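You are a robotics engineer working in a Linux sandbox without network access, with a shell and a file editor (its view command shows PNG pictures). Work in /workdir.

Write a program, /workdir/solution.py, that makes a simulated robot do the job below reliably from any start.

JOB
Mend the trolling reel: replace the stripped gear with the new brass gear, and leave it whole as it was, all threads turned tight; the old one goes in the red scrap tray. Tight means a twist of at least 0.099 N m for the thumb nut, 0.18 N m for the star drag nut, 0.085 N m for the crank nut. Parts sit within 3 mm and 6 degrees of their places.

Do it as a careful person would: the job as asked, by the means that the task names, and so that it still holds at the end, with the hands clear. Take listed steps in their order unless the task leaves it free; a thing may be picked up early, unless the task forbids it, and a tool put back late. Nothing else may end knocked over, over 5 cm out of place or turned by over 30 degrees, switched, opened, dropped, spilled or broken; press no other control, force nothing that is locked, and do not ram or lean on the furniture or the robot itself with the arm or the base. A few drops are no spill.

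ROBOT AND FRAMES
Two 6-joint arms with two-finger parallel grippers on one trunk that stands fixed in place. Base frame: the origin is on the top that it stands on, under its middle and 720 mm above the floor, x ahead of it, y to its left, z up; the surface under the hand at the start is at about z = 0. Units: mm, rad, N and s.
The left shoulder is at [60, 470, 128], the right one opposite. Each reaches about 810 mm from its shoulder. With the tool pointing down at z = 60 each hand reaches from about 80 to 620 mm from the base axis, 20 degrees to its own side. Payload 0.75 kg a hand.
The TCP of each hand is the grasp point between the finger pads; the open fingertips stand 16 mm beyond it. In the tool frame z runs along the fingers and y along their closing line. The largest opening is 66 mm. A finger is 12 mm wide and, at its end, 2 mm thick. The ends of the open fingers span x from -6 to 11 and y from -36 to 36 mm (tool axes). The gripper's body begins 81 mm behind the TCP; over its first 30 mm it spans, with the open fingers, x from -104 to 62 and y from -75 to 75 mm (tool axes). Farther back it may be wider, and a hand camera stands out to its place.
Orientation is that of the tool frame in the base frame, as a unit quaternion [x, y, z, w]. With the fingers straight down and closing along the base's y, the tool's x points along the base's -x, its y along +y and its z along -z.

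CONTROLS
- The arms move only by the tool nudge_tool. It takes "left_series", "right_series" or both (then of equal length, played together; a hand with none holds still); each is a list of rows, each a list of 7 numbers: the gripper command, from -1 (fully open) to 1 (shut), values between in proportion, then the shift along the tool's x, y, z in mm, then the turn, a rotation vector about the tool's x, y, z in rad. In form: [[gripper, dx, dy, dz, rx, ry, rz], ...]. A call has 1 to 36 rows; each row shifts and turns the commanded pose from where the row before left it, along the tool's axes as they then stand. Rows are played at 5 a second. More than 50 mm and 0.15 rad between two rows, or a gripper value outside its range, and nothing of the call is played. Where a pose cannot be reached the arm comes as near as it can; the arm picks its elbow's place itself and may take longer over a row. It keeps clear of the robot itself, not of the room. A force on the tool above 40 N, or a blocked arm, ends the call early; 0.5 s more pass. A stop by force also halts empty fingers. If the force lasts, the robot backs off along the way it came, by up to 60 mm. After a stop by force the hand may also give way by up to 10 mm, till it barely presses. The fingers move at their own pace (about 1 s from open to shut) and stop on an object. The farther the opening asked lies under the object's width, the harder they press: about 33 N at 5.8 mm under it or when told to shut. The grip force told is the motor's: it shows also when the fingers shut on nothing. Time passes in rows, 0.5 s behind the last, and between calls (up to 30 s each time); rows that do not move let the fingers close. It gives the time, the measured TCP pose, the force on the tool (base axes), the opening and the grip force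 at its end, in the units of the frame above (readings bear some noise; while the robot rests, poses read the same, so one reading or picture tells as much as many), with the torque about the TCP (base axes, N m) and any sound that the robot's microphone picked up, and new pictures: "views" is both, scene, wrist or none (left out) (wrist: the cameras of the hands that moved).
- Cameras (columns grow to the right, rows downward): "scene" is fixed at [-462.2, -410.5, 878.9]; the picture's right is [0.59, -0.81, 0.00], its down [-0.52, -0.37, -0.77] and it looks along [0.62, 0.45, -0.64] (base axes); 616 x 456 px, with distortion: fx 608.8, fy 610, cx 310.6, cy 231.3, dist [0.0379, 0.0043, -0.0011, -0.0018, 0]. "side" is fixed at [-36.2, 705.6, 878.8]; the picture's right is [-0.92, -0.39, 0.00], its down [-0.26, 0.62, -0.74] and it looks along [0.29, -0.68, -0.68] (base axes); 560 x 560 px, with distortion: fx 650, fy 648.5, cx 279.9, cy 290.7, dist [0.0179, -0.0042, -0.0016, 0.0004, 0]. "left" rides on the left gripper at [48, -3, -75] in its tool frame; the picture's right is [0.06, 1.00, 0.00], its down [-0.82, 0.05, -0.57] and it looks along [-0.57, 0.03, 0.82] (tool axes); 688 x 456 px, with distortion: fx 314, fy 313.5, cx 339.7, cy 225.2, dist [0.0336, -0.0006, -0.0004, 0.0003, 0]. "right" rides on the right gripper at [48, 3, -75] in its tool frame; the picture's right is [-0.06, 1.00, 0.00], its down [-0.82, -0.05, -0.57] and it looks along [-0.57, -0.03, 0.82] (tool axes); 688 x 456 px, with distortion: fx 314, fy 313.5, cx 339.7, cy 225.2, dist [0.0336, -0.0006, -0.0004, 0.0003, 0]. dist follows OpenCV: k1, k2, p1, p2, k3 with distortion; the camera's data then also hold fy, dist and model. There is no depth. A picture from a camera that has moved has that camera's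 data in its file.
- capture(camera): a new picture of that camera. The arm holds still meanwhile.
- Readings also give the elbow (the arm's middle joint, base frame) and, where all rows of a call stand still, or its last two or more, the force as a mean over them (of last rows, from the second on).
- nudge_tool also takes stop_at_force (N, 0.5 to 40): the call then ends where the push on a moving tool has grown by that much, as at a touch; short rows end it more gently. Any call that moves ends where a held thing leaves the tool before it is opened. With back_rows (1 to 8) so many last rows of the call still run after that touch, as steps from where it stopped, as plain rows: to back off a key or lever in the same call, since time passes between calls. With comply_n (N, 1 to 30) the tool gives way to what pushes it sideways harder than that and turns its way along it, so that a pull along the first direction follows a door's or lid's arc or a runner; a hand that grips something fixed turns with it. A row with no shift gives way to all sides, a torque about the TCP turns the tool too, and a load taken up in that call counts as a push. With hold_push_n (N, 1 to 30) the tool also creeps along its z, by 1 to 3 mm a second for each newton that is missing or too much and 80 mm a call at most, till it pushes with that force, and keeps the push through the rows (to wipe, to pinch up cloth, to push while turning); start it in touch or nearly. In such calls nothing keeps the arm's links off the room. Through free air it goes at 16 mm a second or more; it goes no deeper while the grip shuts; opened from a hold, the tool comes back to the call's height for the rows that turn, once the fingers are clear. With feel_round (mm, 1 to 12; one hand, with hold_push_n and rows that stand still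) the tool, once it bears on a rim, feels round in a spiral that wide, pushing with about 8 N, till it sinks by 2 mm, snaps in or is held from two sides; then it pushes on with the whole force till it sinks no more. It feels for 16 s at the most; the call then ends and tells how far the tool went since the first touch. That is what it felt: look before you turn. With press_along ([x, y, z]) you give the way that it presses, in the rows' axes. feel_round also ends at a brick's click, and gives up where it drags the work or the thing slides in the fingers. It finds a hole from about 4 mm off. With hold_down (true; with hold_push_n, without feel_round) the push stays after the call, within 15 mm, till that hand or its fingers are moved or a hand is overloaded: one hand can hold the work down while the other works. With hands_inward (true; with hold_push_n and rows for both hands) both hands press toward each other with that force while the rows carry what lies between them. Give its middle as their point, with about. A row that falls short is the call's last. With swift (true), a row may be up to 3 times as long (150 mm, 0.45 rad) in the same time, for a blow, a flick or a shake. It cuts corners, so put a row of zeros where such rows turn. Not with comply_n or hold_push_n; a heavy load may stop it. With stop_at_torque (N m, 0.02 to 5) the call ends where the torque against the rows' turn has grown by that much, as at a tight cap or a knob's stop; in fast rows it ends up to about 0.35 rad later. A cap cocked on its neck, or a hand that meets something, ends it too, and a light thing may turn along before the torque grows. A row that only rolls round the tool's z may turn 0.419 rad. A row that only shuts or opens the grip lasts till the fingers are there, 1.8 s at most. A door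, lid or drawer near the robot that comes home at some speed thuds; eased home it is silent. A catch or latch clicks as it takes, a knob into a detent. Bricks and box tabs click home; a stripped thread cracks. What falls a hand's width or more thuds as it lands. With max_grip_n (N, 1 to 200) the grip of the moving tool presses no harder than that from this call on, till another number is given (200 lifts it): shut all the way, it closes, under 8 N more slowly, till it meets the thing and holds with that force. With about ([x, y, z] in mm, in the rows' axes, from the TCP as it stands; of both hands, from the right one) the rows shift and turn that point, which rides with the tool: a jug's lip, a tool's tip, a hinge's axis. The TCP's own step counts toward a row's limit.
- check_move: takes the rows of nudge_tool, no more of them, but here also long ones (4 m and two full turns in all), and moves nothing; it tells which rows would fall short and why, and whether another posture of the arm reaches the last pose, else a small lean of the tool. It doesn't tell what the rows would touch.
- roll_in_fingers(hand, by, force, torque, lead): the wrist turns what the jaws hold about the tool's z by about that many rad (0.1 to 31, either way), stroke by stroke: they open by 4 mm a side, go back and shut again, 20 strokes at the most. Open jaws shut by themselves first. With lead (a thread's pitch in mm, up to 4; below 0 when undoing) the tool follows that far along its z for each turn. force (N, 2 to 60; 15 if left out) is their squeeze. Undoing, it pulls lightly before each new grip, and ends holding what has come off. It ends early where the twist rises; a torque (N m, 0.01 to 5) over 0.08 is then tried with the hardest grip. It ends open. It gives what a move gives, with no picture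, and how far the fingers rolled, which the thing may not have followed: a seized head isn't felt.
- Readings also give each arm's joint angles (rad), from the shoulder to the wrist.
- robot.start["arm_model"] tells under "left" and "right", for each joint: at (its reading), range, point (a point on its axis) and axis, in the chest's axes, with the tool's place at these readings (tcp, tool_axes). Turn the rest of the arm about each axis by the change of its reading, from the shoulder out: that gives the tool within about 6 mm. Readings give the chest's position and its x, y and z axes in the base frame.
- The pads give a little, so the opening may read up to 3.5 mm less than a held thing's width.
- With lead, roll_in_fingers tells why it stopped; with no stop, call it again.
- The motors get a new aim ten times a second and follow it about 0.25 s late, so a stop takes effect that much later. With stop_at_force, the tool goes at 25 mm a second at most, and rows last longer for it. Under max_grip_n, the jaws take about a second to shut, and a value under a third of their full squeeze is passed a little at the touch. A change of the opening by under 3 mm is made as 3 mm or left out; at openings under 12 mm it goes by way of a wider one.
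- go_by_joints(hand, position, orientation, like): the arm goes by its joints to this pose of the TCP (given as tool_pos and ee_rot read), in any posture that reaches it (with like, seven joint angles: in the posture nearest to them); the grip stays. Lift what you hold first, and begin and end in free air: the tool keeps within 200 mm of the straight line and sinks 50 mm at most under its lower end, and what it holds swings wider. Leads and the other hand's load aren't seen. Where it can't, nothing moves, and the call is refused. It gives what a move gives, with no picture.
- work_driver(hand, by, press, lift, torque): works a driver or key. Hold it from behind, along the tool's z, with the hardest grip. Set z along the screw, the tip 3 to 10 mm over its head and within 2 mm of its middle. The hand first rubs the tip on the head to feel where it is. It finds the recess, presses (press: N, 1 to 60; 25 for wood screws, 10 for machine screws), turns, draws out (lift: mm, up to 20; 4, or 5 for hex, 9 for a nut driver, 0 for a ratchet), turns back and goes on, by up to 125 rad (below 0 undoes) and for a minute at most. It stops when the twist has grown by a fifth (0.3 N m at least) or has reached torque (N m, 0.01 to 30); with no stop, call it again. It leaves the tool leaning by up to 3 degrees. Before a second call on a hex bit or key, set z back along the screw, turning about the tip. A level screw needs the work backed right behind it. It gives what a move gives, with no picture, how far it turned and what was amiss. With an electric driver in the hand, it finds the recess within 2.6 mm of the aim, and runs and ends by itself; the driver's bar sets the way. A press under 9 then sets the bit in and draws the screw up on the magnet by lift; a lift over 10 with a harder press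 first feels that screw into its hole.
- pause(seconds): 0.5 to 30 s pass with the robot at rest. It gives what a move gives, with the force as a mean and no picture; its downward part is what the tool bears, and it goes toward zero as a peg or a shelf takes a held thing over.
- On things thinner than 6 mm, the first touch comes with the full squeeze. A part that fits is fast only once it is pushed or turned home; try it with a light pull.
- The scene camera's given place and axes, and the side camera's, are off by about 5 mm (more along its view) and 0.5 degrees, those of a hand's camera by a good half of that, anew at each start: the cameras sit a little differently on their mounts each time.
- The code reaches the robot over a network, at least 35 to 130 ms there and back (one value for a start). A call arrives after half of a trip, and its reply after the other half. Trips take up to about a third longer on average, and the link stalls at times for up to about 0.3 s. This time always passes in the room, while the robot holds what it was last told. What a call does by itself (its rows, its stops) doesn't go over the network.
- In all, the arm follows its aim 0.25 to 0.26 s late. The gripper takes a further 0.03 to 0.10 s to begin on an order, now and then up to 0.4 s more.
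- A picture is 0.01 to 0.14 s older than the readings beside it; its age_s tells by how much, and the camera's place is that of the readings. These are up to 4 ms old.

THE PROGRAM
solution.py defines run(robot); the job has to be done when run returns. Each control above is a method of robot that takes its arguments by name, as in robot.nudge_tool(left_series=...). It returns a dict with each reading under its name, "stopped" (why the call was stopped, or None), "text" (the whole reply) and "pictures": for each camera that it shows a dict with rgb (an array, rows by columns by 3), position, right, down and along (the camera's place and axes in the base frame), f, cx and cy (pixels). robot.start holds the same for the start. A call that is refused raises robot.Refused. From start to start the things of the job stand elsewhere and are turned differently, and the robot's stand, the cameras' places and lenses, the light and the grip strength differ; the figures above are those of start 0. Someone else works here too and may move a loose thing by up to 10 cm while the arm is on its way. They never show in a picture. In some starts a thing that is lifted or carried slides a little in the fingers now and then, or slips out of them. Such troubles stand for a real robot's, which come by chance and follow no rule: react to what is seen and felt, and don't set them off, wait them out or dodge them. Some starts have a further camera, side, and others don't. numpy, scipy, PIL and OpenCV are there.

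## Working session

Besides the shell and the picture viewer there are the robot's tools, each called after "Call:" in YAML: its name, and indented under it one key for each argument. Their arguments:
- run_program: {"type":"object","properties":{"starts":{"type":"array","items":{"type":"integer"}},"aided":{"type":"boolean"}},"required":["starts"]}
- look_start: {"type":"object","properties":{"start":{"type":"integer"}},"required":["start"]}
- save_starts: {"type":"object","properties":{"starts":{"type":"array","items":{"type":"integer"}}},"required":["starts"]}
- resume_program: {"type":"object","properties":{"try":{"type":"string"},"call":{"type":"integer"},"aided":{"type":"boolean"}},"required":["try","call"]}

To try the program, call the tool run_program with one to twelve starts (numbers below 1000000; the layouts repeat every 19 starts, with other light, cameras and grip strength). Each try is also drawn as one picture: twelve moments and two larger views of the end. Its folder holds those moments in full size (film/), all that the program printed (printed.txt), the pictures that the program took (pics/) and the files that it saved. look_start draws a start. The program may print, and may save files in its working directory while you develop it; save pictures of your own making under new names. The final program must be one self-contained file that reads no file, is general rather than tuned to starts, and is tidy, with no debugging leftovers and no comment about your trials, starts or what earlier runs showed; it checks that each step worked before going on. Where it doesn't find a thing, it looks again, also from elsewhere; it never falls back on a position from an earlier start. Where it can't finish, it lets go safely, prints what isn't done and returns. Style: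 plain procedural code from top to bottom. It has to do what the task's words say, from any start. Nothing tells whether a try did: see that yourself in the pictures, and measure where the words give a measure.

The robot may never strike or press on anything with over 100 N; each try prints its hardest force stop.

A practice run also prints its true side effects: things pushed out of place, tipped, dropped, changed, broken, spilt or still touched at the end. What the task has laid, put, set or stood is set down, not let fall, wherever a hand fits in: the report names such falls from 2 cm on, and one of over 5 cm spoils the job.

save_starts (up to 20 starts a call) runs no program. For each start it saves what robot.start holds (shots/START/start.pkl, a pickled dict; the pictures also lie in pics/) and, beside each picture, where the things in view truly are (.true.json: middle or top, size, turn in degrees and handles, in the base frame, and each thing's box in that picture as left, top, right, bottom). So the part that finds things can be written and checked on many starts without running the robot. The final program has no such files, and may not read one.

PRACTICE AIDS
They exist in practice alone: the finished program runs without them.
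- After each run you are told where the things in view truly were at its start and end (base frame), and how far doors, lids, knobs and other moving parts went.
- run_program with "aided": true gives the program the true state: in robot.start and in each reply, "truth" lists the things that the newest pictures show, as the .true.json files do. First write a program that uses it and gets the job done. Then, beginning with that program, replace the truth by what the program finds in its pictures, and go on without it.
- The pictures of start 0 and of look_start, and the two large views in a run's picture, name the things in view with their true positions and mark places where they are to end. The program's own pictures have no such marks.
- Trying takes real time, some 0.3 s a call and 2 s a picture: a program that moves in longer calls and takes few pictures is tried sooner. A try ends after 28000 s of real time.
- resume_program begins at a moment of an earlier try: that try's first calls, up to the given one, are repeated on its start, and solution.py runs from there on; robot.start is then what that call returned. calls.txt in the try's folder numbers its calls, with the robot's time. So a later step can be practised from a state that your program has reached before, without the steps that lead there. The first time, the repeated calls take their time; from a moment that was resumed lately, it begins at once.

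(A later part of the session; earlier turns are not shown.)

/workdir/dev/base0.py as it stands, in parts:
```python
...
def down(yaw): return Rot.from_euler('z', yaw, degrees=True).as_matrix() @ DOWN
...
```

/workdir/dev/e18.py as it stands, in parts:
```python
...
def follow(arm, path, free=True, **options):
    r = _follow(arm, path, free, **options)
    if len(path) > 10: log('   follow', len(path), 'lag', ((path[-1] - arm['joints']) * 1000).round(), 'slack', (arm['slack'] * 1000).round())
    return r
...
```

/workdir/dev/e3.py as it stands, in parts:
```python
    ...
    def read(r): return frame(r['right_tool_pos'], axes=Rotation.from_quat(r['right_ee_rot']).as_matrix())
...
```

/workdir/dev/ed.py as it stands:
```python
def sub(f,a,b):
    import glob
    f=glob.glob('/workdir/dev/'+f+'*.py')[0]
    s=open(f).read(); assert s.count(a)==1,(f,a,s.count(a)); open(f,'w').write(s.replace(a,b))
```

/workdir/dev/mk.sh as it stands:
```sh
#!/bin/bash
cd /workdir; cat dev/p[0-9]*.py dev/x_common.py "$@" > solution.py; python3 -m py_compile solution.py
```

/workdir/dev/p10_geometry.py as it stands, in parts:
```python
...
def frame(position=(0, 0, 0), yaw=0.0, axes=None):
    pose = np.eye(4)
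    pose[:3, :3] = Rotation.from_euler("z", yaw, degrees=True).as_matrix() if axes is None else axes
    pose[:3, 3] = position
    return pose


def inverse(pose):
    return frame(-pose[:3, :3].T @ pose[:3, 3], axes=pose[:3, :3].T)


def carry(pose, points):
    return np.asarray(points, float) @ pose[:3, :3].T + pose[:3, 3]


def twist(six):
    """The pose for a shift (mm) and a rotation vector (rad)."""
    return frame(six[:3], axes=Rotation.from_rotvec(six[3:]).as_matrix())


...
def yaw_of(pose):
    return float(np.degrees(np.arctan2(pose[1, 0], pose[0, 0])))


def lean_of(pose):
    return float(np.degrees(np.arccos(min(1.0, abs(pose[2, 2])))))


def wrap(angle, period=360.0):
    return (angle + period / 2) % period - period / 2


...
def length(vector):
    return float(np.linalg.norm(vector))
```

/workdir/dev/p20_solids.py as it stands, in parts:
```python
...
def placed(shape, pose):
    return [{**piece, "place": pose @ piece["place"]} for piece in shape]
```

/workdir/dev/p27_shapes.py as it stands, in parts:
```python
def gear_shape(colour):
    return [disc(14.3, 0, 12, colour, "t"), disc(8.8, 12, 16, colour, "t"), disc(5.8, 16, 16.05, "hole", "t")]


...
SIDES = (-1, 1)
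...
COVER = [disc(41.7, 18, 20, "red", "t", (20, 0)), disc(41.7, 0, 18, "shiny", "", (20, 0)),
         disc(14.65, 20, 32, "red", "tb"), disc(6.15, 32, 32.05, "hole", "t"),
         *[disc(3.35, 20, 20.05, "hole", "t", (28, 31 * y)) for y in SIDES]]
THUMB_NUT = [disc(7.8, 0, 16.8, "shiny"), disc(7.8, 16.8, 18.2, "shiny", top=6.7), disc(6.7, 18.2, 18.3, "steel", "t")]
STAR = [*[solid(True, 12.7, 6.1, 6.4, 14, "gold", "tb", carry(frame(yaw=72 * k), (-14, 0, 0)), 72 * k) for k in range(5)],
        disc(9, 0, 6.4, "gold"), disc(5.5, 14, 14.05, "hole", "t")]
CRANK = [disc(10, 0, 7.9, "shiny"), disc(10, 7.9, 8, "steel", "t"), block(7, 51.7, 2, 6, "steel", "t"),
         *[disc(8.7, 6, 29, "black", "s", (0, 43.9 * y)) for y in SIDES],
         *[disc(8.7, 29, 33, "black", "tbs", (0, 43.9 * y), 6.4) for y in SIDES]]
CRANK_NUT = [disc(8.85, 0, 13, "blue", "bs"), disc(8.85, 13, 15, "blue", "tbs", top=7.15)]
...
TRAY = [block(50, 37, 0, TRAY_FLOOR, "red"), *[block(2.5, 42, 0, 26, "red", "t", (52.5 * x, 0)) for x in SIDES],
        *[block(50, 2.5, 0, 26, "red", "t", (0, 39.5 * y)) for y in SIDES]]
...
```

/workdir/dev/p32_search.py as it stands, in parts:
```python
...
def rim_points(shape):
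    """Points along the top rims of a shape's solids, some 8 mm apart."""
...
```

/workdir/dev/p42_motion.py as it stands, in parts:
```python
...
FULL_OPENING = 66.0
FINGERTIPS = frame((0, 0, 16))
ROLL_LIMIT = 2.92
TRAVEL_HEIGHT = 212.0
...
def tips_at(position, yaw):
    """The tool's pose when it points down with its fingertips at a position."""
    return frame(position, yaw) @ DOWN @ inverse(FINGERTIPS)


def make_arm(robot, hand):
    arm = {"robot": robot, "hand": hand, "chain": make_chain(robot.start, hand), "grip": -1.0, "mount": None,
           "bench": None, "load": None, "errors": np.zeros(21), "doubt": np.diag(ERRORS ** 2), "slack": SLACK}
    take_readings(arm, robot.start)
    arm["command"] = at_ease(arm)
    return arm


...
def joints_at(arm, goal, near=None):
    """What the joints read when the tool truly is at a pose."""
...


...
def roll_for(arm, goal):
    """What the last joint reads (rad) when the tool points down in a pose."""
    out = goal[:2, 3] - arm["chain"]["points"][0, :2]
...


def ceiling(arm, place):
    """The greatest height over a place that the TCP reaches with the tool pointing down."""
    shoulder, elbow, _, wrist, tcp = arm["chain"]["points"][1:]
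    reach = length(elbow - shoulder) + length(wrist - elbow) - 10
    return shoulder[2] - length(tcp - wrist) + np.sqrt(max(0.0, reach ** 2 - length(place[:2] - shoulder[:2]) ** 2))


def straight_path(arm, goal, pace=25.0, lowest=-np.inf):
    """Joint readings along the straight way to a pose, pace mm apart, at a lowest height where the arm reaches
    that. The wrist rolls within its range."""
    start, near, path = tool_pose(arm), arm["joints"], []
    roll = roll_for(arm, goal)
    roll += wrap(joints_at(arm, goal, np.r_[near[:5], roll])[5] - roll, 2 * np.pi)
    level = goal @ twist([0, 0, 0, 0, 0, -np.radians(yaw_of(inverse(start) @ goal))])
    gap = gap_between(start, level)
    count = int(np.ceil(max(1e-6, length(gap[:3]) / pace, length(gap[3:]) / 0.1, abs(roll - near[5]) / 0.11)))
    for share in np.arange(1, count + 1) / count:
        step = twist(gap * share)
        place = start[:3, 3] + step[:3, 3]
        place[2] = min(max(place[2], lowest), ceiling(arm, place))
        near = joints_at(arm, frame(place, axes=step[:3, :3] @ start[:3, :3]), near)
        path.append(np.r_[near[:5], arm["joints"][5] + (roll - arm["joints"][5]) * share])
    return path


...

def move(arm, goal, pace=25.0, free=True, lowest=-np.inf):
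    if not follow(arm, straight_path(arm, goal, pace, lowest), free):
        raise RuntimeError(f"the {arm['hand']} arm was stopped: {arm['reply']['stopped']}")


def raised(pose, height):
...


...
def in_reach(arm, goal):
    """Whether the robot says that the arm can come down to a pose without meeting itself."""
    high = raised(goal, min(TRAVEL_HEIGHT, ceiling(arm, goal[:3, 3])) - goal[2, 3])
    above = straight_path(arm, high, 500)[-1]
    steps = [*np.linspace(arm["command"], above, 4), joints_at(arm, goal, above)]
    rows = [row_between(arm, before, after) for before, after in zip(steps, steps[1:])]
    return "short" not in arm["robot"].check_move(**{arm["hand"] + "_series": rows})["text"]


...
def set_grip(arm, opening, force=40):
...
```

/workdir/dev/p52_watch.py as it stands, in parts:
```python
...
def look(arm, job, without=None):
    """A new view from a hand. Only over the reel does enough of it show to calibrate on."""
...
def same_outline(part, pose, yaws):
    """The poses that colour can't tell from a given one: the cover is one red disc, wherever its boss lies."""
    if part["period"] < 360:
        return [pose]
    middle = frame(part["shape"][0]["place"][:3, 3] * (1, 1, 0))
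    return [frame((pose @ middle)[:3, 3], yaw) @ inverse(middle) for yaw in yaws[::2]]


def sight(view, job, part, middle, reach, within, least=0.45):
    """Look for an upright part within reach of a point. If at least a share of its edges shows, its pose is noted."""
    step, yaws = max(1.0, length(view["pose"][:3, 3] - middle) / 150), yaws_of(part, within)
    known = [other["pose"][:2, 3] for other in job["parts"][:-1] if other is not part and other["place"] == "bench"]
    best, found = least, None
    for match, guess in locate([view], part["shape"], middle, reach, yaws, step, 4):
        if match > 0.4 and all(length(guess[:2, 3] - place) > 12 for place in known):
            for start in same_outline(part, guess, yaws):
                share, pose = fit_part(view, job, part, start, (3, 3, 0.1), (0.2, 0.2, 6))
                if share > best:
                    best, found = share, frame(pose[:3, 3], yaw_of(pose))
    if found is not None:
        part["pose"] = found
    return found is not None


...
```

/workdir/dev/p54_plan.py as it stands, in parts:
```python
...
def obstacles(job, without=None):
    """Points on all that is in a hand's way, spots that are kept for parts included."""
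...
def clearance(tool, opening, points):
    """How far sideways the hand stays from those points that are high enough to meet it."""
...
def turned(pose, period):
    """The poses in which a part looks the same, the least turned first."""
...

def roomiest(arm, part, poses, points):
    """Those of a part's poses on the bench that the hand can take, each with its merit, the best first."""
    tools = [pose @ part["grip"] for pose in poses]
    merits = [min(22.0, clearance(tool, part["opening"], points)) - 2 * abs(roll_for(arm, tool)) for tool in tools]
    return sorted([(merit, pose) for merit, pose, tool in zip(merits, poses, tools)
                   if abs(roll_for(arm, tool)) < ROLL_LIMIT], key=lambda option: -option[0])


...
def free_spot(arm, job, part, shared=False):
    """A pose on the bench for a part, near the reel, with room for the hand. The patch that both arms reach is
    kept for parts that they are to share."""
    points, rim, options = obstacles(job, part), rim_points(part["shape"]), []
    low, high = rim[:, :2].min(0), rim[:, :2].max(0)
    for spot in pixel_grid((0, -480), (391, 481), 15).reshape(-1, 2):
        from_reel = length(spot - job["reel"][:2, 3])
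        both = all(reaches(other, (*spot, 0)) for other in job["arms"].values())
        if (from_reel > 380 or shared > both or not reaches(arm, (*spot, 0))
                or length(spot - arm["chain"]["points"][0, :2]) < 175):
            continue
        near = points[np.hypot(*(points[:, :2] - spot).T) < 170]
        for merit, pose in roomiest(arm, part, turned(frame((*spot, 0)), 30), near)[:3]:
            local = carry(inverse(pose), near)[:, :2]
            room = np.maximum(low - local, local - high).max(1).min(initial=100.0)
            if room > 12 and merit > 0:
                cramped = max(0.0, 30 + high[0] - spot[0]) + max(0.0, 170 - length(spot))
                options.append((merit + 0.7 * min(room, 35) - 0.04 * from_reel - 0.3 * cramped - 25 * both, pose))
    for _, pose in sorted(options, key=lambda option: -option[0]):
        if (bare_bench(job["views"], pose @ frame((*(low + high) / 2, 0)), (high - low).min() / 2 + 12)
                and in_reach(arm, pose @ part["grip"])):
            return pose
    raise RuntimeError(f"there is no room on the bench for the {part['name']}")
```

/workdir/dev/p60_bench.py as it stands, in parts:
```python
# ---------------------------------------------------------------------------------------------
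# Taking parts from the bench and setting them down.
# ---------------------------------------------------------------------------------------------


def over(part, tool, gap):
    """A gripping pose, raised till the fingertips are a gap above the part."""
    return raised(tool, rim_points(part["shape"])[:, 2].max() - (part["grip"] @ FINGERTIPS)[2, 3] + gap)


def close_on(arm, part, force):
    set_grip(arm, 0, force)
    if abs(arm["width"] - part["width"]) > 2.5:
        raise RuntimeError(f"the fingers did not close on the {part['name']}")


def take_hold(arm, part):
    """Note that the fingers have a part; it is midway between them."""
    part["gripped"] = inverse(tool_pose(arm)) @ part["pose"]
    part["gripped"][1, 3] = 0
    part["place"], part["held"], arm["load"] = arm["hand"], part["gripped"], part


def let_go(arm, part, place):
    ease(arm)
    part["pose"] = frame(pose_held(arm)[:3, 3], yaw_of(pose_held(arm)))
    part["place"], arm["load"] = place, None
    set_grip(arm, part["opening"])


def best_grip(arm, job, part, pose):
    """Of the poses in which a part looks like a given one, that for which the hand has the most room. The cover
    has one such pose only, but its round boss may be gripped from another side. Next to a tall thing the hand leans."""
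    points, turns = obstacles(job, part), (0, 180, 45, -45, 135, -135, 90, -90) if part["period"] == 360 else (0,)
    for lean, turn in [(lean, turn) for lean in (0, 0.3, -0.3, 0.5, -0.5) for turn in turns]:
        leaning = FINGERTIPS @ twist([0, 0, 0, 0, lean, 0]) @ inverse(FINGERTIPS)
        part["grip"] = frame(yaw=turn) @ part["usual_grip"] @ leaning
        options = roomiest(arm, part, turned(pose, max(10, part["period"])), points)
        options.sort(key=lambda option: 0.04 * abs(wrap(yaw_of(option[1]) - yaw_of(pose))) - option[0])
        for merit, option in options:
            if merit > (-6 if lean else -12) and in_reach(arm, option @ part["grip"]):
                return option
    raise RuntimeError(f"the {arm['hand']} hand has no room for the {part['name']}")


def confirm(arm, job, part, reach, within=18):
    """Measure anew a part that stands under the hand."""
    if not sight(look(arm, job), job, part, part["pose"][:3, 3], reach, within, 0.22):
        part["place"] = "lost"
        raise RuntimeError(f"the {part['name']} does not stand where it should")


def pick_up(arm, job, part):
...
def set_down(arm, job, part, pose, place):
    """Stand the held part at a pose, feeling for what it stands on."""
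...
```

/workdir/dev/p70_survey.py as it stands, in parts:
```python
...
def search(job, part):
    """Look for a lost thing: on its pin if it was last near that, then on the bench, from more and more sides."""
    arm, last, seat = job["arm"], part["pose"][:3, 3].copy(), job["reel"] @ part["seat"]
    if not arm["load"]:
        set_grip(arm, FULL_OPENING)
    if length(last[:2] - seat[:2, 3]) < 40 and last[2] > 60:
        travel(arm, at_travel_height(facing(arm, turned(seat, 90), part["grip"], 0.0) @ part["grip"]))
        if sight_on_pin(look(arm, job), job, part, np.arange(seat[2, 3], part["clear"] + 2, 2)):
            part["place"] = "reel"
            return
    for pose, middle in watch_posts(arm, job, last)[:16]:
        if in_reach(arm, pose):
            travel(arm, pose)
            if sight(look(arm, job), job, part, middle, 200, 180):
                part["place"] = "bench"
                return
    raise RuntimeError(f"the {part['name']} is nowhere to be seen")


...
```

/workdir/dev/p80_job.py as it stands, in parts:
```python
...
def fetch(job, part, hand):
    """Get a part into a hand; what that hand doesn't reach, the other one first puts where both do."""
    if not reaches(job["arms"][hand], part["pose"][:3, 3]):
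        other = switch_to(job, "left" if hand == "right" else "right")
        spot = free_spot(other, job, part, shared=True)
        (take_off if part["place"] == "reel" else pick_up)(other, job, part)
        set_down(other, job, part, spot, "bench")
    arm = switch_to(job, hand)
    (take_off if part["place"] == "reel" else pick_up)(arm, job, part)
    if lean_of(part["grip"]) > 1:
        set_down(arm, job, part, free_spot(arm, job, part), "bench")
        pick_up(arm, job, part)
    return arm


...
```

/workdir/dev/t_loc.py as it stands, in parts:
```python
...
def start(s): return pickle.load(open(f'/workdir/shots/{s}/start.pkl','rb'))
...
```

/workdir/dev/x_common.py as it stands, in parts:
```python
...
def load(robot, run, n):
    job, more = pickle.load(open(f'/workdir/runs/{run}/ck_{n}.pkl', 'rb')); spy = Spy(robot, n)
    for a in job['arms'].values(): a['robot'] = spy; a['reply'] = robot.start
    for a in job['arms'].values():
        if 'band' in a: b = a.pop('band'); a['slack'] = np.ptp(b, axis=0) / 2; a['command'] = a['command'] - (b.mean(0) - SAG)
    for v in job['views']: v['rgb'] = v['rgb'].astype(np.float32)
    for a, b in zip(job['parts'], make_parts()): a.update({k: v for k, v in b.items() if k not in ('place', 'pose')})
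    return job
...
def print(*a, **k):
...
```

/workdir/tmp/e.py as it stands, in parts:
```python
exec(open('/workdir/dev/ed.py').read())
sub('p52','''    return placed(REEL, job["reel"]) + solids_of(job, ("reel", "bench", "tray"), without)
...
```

View /workdir/tmp/a.png

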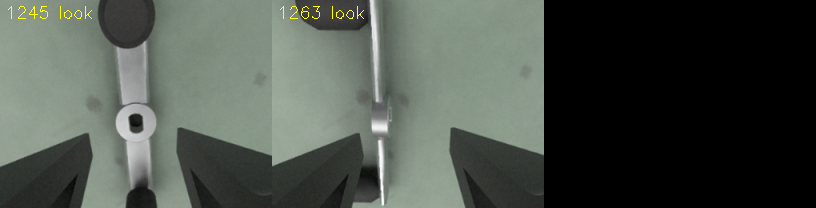

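```bash
cd /workdir
python3 - <<'EOF'
exec(open('/workdir/dev/ed.py').read())
open('/workdir/dev/p50_parts.py','w').write('''# ---------------------------------------------------------------------------------------------
# The parts.
# ---------------------------------------------------------------------------------------------

ON_ITS_SIDE = twist([0, 0, 9.8, 0, np.radians(93), 0])


def make_rest(shape, grips, width, opening, period, lying=False):
    """A way for a part to rest. grips: poses of the tool on it, the usual one first. width: what the fingers read
    on it. period: the turn by which it looks the same."""
    return {"shape": shape, "grips": grips, "grip": grips[0], "width": width, "opening": opening, "period": period,
            "round": period < 10, "lying": lying}


def make_part(name, seat, clear, *rests, **more):
    """seat: its place and yaw on the reel. clear: the height of the tip of its pin. gate: the height at which the
    pin begins to guide it closely. A nut has a pitch, the height at which its thread takes, and the twist (N m)
    to tighten it to."""
    return {"name": name, "seat": frame(seat[:3], seat[3]), "clear": clear, "gate": clear, "pitch": 0, "rests": rests,
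            "seat_period": rests[0]["period"], "place": "reel", "pose": None, **rests[0], **more}


def make_parts():
    """The parts in the order of taking them off, and the tray."""
    knobs = [leaning(tips_at((x, 43.9 * y, z), yaw), lean)
             for x, z, yaw, lean in ((20, 3.5, 0, 0.70), (16, 9, 180, -0.82)) for y in SIDES]
    boss = [frame(yaw=turn) @ tips_at((0, -3, 22.5), 90) for turn in (0, 180, 45, -45, 135, -135, 90, -90)]
    gears = [make_rest(gear_shape(colour), [tips_at((2, 0, 4), 0)], 29.4, 44, 5) for colour in ("brown", "gold")]
    return [make_part("crank nut", (0, 0, 145, 0), 154, make_rest(CRANK_NUT, [tips_at((0, 0, 5), 0)], 16.6, 28, 5),
                      pitch=1.0, thread=151.3, twist=0.15),
            make_part("crank", (0, 0, 137, 0), 154, make_rest(CRANK, [tips_at((0, 3, 1), 90)], 18.7, 34, 180),
                      make_rest(placed(CRANK, ON_ITS_SIDE), knobs, 16.5, 32, 360, lying=True), gate=144),
            make_part("star drag nut", (0, 0, 116, 90), 154, make_rest(STAR, [tips_at((-1.5, 0, 8.5), 0)], 50.7, 64, 72),
                      pitch=1.0, thread=123.3, twist=0.25, gate=144),
            *[make_part("thumb nut", (28, 31 * y, 104, 0), 113, make_rest(THUMB_NUT, [tips_at((0, 0, 6.5), 0)], 14.6, 25, 5),
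                        pitch=0.8, thread=109.0, twist=0.16) for y in SIDES],
            make_part("side cover", (0, 0, 84, 0), 154, make_rest(COVER, boss, 29.1, 44, 360), gate=114),
            make_part("old gear", (0, 0, 84, 0), 154, gears[0], seat_period=180),
            make_part("new gear", (0, 0, 84, 0), 154, gears[1], seat_period=180, gate=144, place="lost"),
            make_part("scrap tray", (0, 0, 0, 0), 0, make_rest(TRAY, [tips_at((0, 0, 0), 0)], 0, 0, 180), place="lost")]


'''.replace('tips_at((0, -3, 22.5), 90)','tips_at((0, 3, 22.5), 90)'))
sub('p42', '''def make_arm(robot, hand):''', '''def leaning(tool, angle):
    """A pose of the tool, tipped about the line between its fingertips (rad; above 0, the camera's side goes up)."""
    return tool @ FINGERTIPS @ twist([0, 0, 0, 0, angle, 0]) @ inverse(FINGERTIPS)


def make_arm(robot, hand):''')
sub('p42', '''def ceiling(arm, place):
    """The greatest height over a place that the TCP reaches with the tool pointing down."""
    shoulder, elbow, _, wrist, tcp = arm["chain"]["points"][1:]
    reach = length(elbow - shoulder) + length(wrist - elbow) - 10
    return shoulder[2] - length(tcp - wrist) + np.sqrt(max(0.0, reach ** 2 - length(place[:2] - shoulder[:2]) ** 2))
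''', '''def ceiling(arm, place, along=(0, 0, -1)):
    """The greatest height over a place that the TCP reaches with the tool pointing along a direction."""
    shoulder, elbow, _, wrist, tcp = arm["chain"]["points"][1:]
    reach = length(elbow - shoulder) + length(wrist - elbow) - 10
    middle = shoulder + length(tcp - wrist) * np.array(along)
    return middle[2] + np.sqrt(max(0.0, reach ** 2 - length(place[:2] - middle[:2]) ** 2))
''')
sub('p42', '''        place = start[:3, 3] + step[:3, 3]
        place[2] = min(max(place[2], lowest), ceiling(arm, place))
        near = joints_at(arm, frame(place, axes=step[:3, :3] @ start[:3, :3]), near)
''', '''        place, axes = start[:3, 3] + step[:3, 3], step[:3, :3] @ start[:3, :3]
        place[2] = min(max(place[2], lowest), ceiling(arm, place, axes[:, 2]))
        near = joints_at(arm, frame(place, axes=axes), near)
''')
sub('p42', '''    """Whether the robot says that the arm can come down to a pose without meeting itself."""
    high = raised(goal, min(TRAVEL_HEIGHT, ceiling(arm, goal[:3, 3])) - goal[2, 3])
    above = straight_path(arm, high, 500)[-1]
    steps = [*np.linspace(arm["command"], above, 4), joints_at(arm, goal, above)]
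''', '''    """Whether the arm can come down to a pose with its wrist bent and, as the robot says, without meeting itself."""
    top = min(TRAVEL_HEIGHT, ceiling(arm, goal[:3, 3], goal[:3, 2]))
    above = straight_path(arm, raised(goal, top - goal[2, 3]), 500)[-1]
    steps = [*np.linspace(arm["command"], above, 4), joints_at(arm, goal, above)]
    if top < 110 or steps[-1][4] < 0.4 or max(abs(above[5]), abs(steps[-1][5])) > ROLL_LIMIT + 0.05:
        return False
''')
sub('p42', '''def move(arm, goal, pace=25.0, free=True, lowest=-np.inf):
    if not follow(arm, straight_path(arm, goal, pace, lowest), free):''', '''def move(arm, goal, pace=25.0, free=True, lowest=-np.inf):
    """Go straight to a pose; with a load, gently."""
    if not follow(arm, straight_path(arm, goal, min(pace, 14.0) if arm["load"] else pace, lowest), free):''')
sub('p54', '''def roomiest(arm, part, poses, points):
    """Those of a part's poses on the bench that the hand can take, each with its merit, the best first."""
    tools = [pose @ part["grip"] for pose in poses]
    merits = [min(22.0, clearance(tool, part["opening"], points)) - 2 * abs(roll_for(arm, tool)) for tool in tools]
    return sorted([(merit, pose) for merit, pose, tool in zip(merits, poses, tools)
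                   if abs(roll_for(arm, tool)) < ROLL_LIMIT], key=lambda option: -option[0])
''', '''def roomiest(arm, part, poses, grips, points):
    """Those of a part's poses on the bench in which the hand can take these grips, with their merits, the best first."""
    options = []
    for pose in poses:
        turn = max(abs(roll_for(arm, pose @ grip)) for grip in grips)
        if turn < ROLL_LIMIT:
            room = min(clearance(pose @ grip, part["opening"], points) for grip in grips)
            options.append((min(22.0, room) - 2 * turn, pose))
    return sorted(options, key=lambda option: -option[0])
''')
sub('p54', '''    """A pose on the bench for a part, near the reel, with room for the hand. The patch that both arms reach is
    kept for parts that they are to share."""
    points, rim, options = obstacles(job, part), rim_points(part["shape"]), []
''', '''    """A pose on the bench for a part, near the reel, with room for its present grip and its usual one. The patch
    that both arms reach is kept for parts that they are to share."""
    points, rim, options = obstacles(job, part), rim_points(part["shape"]), []
    grips = [part["grip"]] if np.allclose(part["grip"], part["grips"][0]) else [part["grip"], part["grips"][0]]
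''')
sub('p54', '''        near = points[np.hypot(*(points[:, :2] - spot).T) < 170]
        for merit, pose in roomiest(arm, part, turned(frame((*spot, 0)), 30), near)[:3]:''', '''        near = points[np.hypot(*(points[:, :2] - spot).T) < 170 + 4 * max(map(lean_of, grips))]
        for merit, pose in roomiest(arm, part, turned(frame((*spot, 0)), 30), grips, near)[:3]:''')
sub('p54', '''                and in_reach(arm, pose @ part["grip"])):''', '''                and all(in_reach(arm, pose @ grip) for grip in grips)):''')
s=open('/workdir/dev/p60_bench.py').read()
a=s.index('def best_grip'); b=s.index('def confirm')
s=s[:a]+'''def best_grip(arm, job, part, pose):
    """Choose a part's grip, and that one of the poses in which it looks like a given one for which the hand has the
    most room. Next to a tall thing the hand leans away from it."""
    points = obstacles(job, part)
    for lean, grip in [(lean, leaning(grip, lean)) for lean in (0, 0.3, -0.3, 0.5, -0.5) for grip in part["grips"]]:
        options = roomiest(arm, part, turned(pose, max(10, part["period"])), [grip], points)
        options.sort(key=lambda option: 0.04 * abs(wrap(yaw_of(option[1]) - yaw_of(pose))) - option[0])
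        for merit, option in options if lean_of(grip) < 50 else ():
            if merit > (-6 if lean_of(grip) > 1 else -12) and in_reach(arm, option @ grip):
                part["grip"], part["cramped"] = grip, lean != 0
                return option
    raise RuntimeError(f"the {arm['hand']} hand has no room for the {part['name']}")


'''+s[b:]
s+='''def turn_upright(part):
    """Take a held part that lay on its side as an upright one, gripped aslant."""
    grip, held = inverse(ON_ITS_SIDE) @ part["grip"], part["held"] @ ON_ITS_SIDE
    part.update(part["rests"][0], grip=grip, held=held, gripped=held, width=part["width"])


def pick_up_squarely(arm, job, part):
    """Pick a part up in its proper grip. One that is cramped or lies on its side is first stood in a free spot."""
    for _ in range(4):
        pick_up(arm, job, part)
        if not part["cramped"] and not part["lying"]:
            return
        if not part["cramped"]:
            turn_upright(part)
        set_down(arm, job, part, free_spot(arm, job, part), "bench")
        part.update(part["rests"][part["lying"]])
    raise RuntimeError(f"the {part['name']} can't be gripped squarely")


'''
open('/workdir/dev/p60_bench.py','w').write(s)
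sub('p80', '''(take_off if part["place"] == "reel" else pick_up)(other, job, part)''', '''(take_off if part["place"] == "reel" else pick_up_squarely)(other, job, part)''')
sub('p80', '''    (take_off if part["place"] == "reel" else pick_up)(arm, job, part)
    if lean_of(part["grip"]) > 1:
        set_down(arm, job, part, free_spot(arm, job, part), "bench")
        pick_up(arm, job, part)
''', '''    (take_off if part["place"] == "reel" else pick_up_squarely)(arm, job, part)
''')
sub('p52', '''    if part["period"] < 360:
        return [pose]''', '''    if part["shape"] is not COVER:
        return [pose]''')
sub('p52', '''    """Look for an upright part within reach of a point. If at least a share of its edges shows, its pose is noted."""''', '''    """Look for a part within reach of a point. If more than a least share of its edges shows, its pose is noted and
    that share returned, else 0."""''')
sub('p52', '''    if found is not None:
        part["pose"] = found
    return found is not None
''', '''    if found is None:
        return 0.0
    part["pose"] = found
    return best
''')
sub('p70', '''    if not arm["load"]:
        set_grip(arm, FULL_OPENING)
''', '''    part.update(part["rests"][0])
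    if not arm["load"]:
        set_grip(arm, FULL_OPENING)
''')
sub('p70', '''            if sight(look(arm, job), job, part, middle, 200, 180):
                part["place"] = "bench"
                return
''', '''            view, guesses = look(arm, job), [part | rest for rest in part["rests"]]
            shares = [sight(view, job, guess, middle, 200, 180) for guess in guesses]
            if max(shares):
                part.update(guesses[np.argmax(shares)], place="bench")
                return
''')
sub('x_common', '''if k not in ('place', 'pose')})''', '''if k not in ('place', 'pose')}); a.pop('usual_grip', None)''')
EOF
python3 - <<'EOF'
import numpy as np
exec(open('/workdir/dev/dv.py').read())
new=make_parts()
ns={}
import glob
exec(''.join(open(f).read() for f in sorted(glob.glob('/workdir/dev/old/v5/p*.py'))),ns)
for a,b in zip(new,ns['make_parts']()):
    print(a['name'],np.allclose(a['grip'],b['grip']),[k for k in b if k not in('grip','usual_grip','shape','seat') and a[k]!=b[k]],np.allclose(a['seat'],b['seat']))
for g in new[1]['rests'][1]['grips']:
    for T in (g, inverse(ON_ITS_SIDE)@g):
        print((T@FINGERTIPS)[:3,3].round(1), round(lean_of(T)), carry(T,[(-104,0,-81),(62,0,-81),(65,0,-63),(8.8,0,16),(-1.3,0,16)])[:,2].round(1), (-T[:3,2]).round(2))
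EOF
grep -n "search(job, tray)" dev/p80*.py
```

```text
crank nut True [] True
crank True [] True
star drag nut True [] True
thumb nut True [] True
thumb nut True [] True
side cover True [] True
old gear True [] True
new gear True [] True
scrap tray True [] True
[ 20.  -43.9   3.5] 40 [ 10.7 117.6 105.8   9.2   2.7] [ 0.64 -0.    0.76]
[  5.2 -43.9  20.3] 53 [161.8  29.4  16.1  13.3  21.3] [-0.8 -0.   0.6]
[20.  43.9  3.5] 40 [ 10.7 117.6 105.8   9.2   2.7] [ 0.64 -0.    0.76]
[ 5.2 43.9 20.3] 53 [161.8  29.4  16.1  13.3  21.3] [-0.8 -0.   0.6]
[ 16.  -43.9   9. ] 47 [151.2  29.8  15.4   2.6  10. ] [ 0.73 -0.    0.68]
[ -0.  -43.9  16. ] 46 [  8.5 128.  117.7  22.4  15.1] [-0.72 -0.    0.69]
[16.  43.9  9. ] 47 [151.2  29.8  15.4   2.6  10. ] [ 0.73 -0.    0.68]
[-0.  43.9 16. ] 46 [  8.5 128.  117.7  22.4  15.1] [-0.72 -0.    0.69]
35:    search(job, tray)
```

```bash
cd /workdir && ls dev && wc -l dev/p*.py && cat dev/mk.sh && cat dev/x_common.py
```

```text
L.sh
ba.py
base0.py
dv.py
e1.py
e10.py
e11.py
e12.py
e13.py
e14.py
e15.py
e16.py
e17.py
e18.py
e19.py
e2.py
e3.py
e4.py
e5.py
e6.py
e7.py
e8.py
e9.py
ed.py
held.py
m0.py
m1.py
m2.py
m3.py
m4.py
mk.sh
mont.py
moves.py
old
p10_geometry.py
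p20_solids.py
p25_colours.py
p27_shapes.py
p30_vision.py
p32_search.py
p34_fingers.py
p40_arm.py
p42_motion.py
p44_look.py
p50_parts.py
p52_watch.py
p54_plan.py
p60_bench.py
p62_reel.py
p70_survey.py
p80_job.py
plot.py
rc.py
rcv.sh
rs.py
stats.py
t3.py
t_block.py
t_col.py
t_gear.py
t_lean.py
t_loc.py
t_loc2.py
t_nut.py
t_park.py
t_sight.py
undef.py
vo.py
vv.py
x_common.py
x_model.py
   54 dev/p10_geometry.py
   23 dev/p20_solids.py
   13 dev/p25_colours.py
   33 dev/p27_shapes.py
  235 dev/p30_vision.py
   58 dev/p32_search.py
   44 dev/p34_fingers.py
   46 dev/p40_arm.py
  279 dev/p42_motion.py
   41 dev/p44_look.py
   42 dev/p50_parts.py
  105 dev/p52_watch.py
   81 dev/p54_plan.py
  101 dev/p60_bench.py
  193 dev/p62_reel.py
  138 dev/p70_survey.py
  108 dev/p80_job.py
   13 dev/plot.py
 1607 total
#!/bin/bash
cd /workdir; cat dev/p[0-9]*.py dev/x_common.py "$@" > solution.py; python3 -m py_compile solution.py
import pickle, os, time, traceback
np.set_printoptions(precision=2, suppress=True, linewidth=220)
LOG = open('log.txt', 'w'); SPY = [None]; LAST = {}
def log(*a): print(SPY[0].n if SPY[0] else 0, *a, file=LOG, flush=True)
def deg6(x): return np.r_[x[:3], np.degrees(x[3:])]
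class Spy:
    def __init__(s, robot, n0=0): s.r = robot; s.start = robot.start; s.Refused = robot.Refused; s.n = n0; SPY[0] = s
    def __getattr__(s, name):
        def f(**k):
            rep = getattr(s.r, name)(**k); s.n += 1
            extra = [l for l in rep['text'].split('\n') if not l.startswith(('t:', 'left_', 'right_', 'left joints', 'right joints', 'chest', 'every row')) and 'stops so far' not in l]
            if extra and name != 'capture': log('   #', name, ' | '.join(extra)[:300])
            return rep
        return f
def st(tag, arm):
    T = tool_pose(arm); r = arm['reply']; h = arm['hand']
    log('  ', tag, 't', r['t'], 'tip', tips_of(arm).round(1), 'yaw %.1f lean %.1f' % (yaw_of(T @ DOWN), lean_of(T)), 'w', arm['width'], arm['squeeze'], 'F', r[h + '_wrist_force'], 'Tz', r[h + '_ft_torque'][2], 'q6 %.2f' % arm['joints'][5])
def keep(tag, arm, view, job=None):
    os.makedirs('v', exist_ok=True)
    pickle.dump(dict(view=view | {'rgb': view['rgb'].astype(np.uint8), 'blind': None if view['blind'] is None else np.packbits(view['blind'])}, tool=tool_pose(arm), mount=camera_mount(arm), width=arm['width'], joints=arm['joints'], truth=arm['reply'].get('truth'), tag=tag,
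                     job=job and {k: v for k, v in job.items() if k not in ('views', 'arms', 'arm')}), open('v/%04d.pkl' % SPY[0].n, 'wb'))
def save(job, *more):
    stash = [(a, a.pop('robot'), a.pop('reply')) for a in job['arms'].values()]
    views = job['views']; job['views'] = [v | {'rgb': v['rgb'].astype(np.uint8)} for v in views]
    pickle.dump((job, more), open('ck_%d.pkl' % SPY[0].n, 'wb')); log('CHECKPOINT', *more); job['views'] = views
    for a, r, p in stash: a['robot'] = r; a['reply'] = p
def load(robot, run, n):
    job, more = pickle.load(open(f'/workdir/runs/{run}/ck_{n}.pkl', 'rb')); spy = Spy(robot, n)
    for a in job['arms'].values(): a['robot'] = spy; a['reply'] = robot.start
    for a in job['arms'].values():
        if 'band' in a: b = a.pop('band'); a['slack'] = np.ptp(b, axis=0) / 2; a['command'] = a['command'] - (b.mean(0) - SAG)
    for v in job['views']: v['rgb'] = v['rgb'].astype(np.float32)
    for a, b in zip(job['parts'], make_parts()): a.update({k: v for k, v in b.items() if k not in ('place', 'pose')}); a.pop('usual_grip', None)
    return job
TRUE = {'crank nut': 'crank nut', 'crank': 'reel crank', 'star drag nut': 'star drag nut', 'thumb nut': 'thumb nut', 'side cover': 'reel side cover', 'old gear': 'stripped gear', 'new gear': 'new brass gear', 'scrap tray': 'red scrap tray'}
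def truth_of(arm, part, pose=None):
    c = [t for t in arm['reply'].get('truth') or [] if t['name'] == TRUE[part['name']] and 'centre' in t]
    if not c: return ''
    pose = part['pose'] if pose is None else pose
    t = min(c, key=lambda t: length(np.array(t['centre'][:2]) - pose[:2, 3]))
    return f"T {t['centre'][:2]} z{t['foot_top_z'][0]} yaw {t['yaw']} tilt {t['tilt']}"
def ps(p): return f"{p[:3, 3].round(1)} yaw {yaw_of(p):.1f} lean {lean_of(p):.1f}"
def wrapped(name, after, before=None):
    if name not in globals(): return
    f = globals()[name]
    def g(*a, **k):
        n = SPY[0].n
        if before: before(*a, **k)
        r = f(*a, **k); after(r, SPY[0].n - n, *a, **k); return r
    g.__name__ = name
    globals()[name] = g
wrapped('fit_solids', lambda r, n, *a, **k: LAST.update(fit=r))
wrapped('hand_view', lambda r, n, arm: LAST.update(arm=arm))
def _cal(r, n, arm, view, l, o, pivot):
    f = LAST['fit']; log('   cal', r, '%.2f' % f['share'], f['matched'], deg6(gap_between(pivot, inverse(f['motion']) @ pivot)).round(1), 'err', np.degrees(joint_errors(arm)).round(1), arm['errors'][12:15].round(1), deg6(arm['errors'][15:]).round(1))
wrapped('calibrate', _cal)
wrapped('look', lambda r, n, arm, job, *a: keep('look', arm, r, job))
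wrapped('fit_part', lambda r, n, view, job, part, pose, *a, **k: log('   fit', part['name'], '%.2f' % r[0], LAST['fit']['matched'], ps(r[1]), 'by', (r[1] - pose)[:3, 3].round(1), truth_of(LAST['arm'], part, r[1]) if 'arm' in LAST else ''))
wrapped('locate', lambda r, n, v, s, m, reach, *a, **k: log('   locate', [(round(m, 2), p[:2, 3].round().tolist(), round(yaw_of(p))) for m, p in r[:2]]) if np.any(reach) else LAST.update(match=max(LAST.get('match', 0), r[0][0])))
wrapped('sight_on_pin', lambda r, n, *a: log('   on pin', r, 'match %.2f' % LAST.pop('match', 0)))
wrapped('inspect_held', lambda r, n, arm, job, part: log('   held', r, (inverse(FINGERTIPS) @ part['held'])[:3, 3].round(1), deg6(untwist(part['held'] @ part['grip']))[3:].round(1), 'moved', deg6(untwist(inverse(part['gripped']) @ part['held'])).round(1), 'w', arm['width']))
wrapped('settle', lambda r, n, arm, goal, *a, **k: log('   settle', n, np.array(miss(arm, goal)).round(1), 'z %.1f' % tips_of(arm)[2]))
wrapped('set_grip', lambda r, n, arm, o, *a, **k: st('grip', arm) if not o else None)
def _stroke(r, n, arm, part, angle, *a, **k):
    if abs(angle) > 0.1: st(f'stroke {r} z{part["pose"][2, 3]:.1f}', arm)
    else: LAST.setdefault('tw', []).append('%d/%.1f' % (100 * twist_read(arm), arm['width']))
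wrapped('stroke', _stroke)
wrapped('shift_grip', lambda *a, **k: None, lambda *a, **k: log('   twists', *LAST.pop('tw')) if 'tw' in LAST else None)
wrapped('tighten', lambda r, n, *a: log('   twists', *LAST.pop('tw', [])))
wrapped('wrist_friction', lambda r, n, *a: log('   friction %.3f' % r))
wrapped('swing', lambda r, n, arm, h, *a, **k: st('swing %.1f -> %.1f' % (h, r), arm))
wrapped('move', lambda r, n, arm, goal, pace=25, free=True, **k: None if free else st('push to %.1f' % (goal @ FINGERTIPS)[2, 3], arm))
wrapped('free_spot', lambda r, n, *a, **k: log('   spot', ps(r)))
for _n in ('take_off', 'set_down', 'pick_up', 'put_on', 'slide_down', 'start_thread', 'screw_down', 'tighten', 'check_seated', 'set_upright'):
    wrapped(_n, lambda r, n, *a, _n=_n, **k: log('<', _n, n, r), lambda arm, job, part, *a, _n=_n, **k: log('>', _n, part['name'], arm['hand']))
wrapped('search', lambda r, n, job, part: log('< search', n, part['place'], ps(part['pose'])), lambda job, part: log('> search', part['name']))
wrapped('free_hand', lambda r, n, job: log('< free_hand', n), lambda job: log('> free_hand'))
wrapped('persist', lambda r, n, job, step, part: save(job, step.__name__, part['name'], 't', job['arm']['reply']['t'], time.strftime('%H:%M')))
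wrapped('survey', lambda r, n, job: (log('leaflet', ps(job['leaflet']), 'tray', ps(job['parts'][-1]['pose']), 'gear', ps(job['parts'][-2]['pose'])), save(job, 'survey')))
def snap(arm, tag, job=None):
    v = hand_view(arm); keep(tag, arm, v, job); return v
_print = print
def print(*a, **k):
    if 'file' in k: return _print(*a, **k)
    log('!!!', *a); _print(SPY[0].n, *a)
_run = run
def run(robot):
    try: _run(Spy(robot))
    except Exception: log(traceback.format_exc()); _print(traceback.format_exc()[-300:])
```

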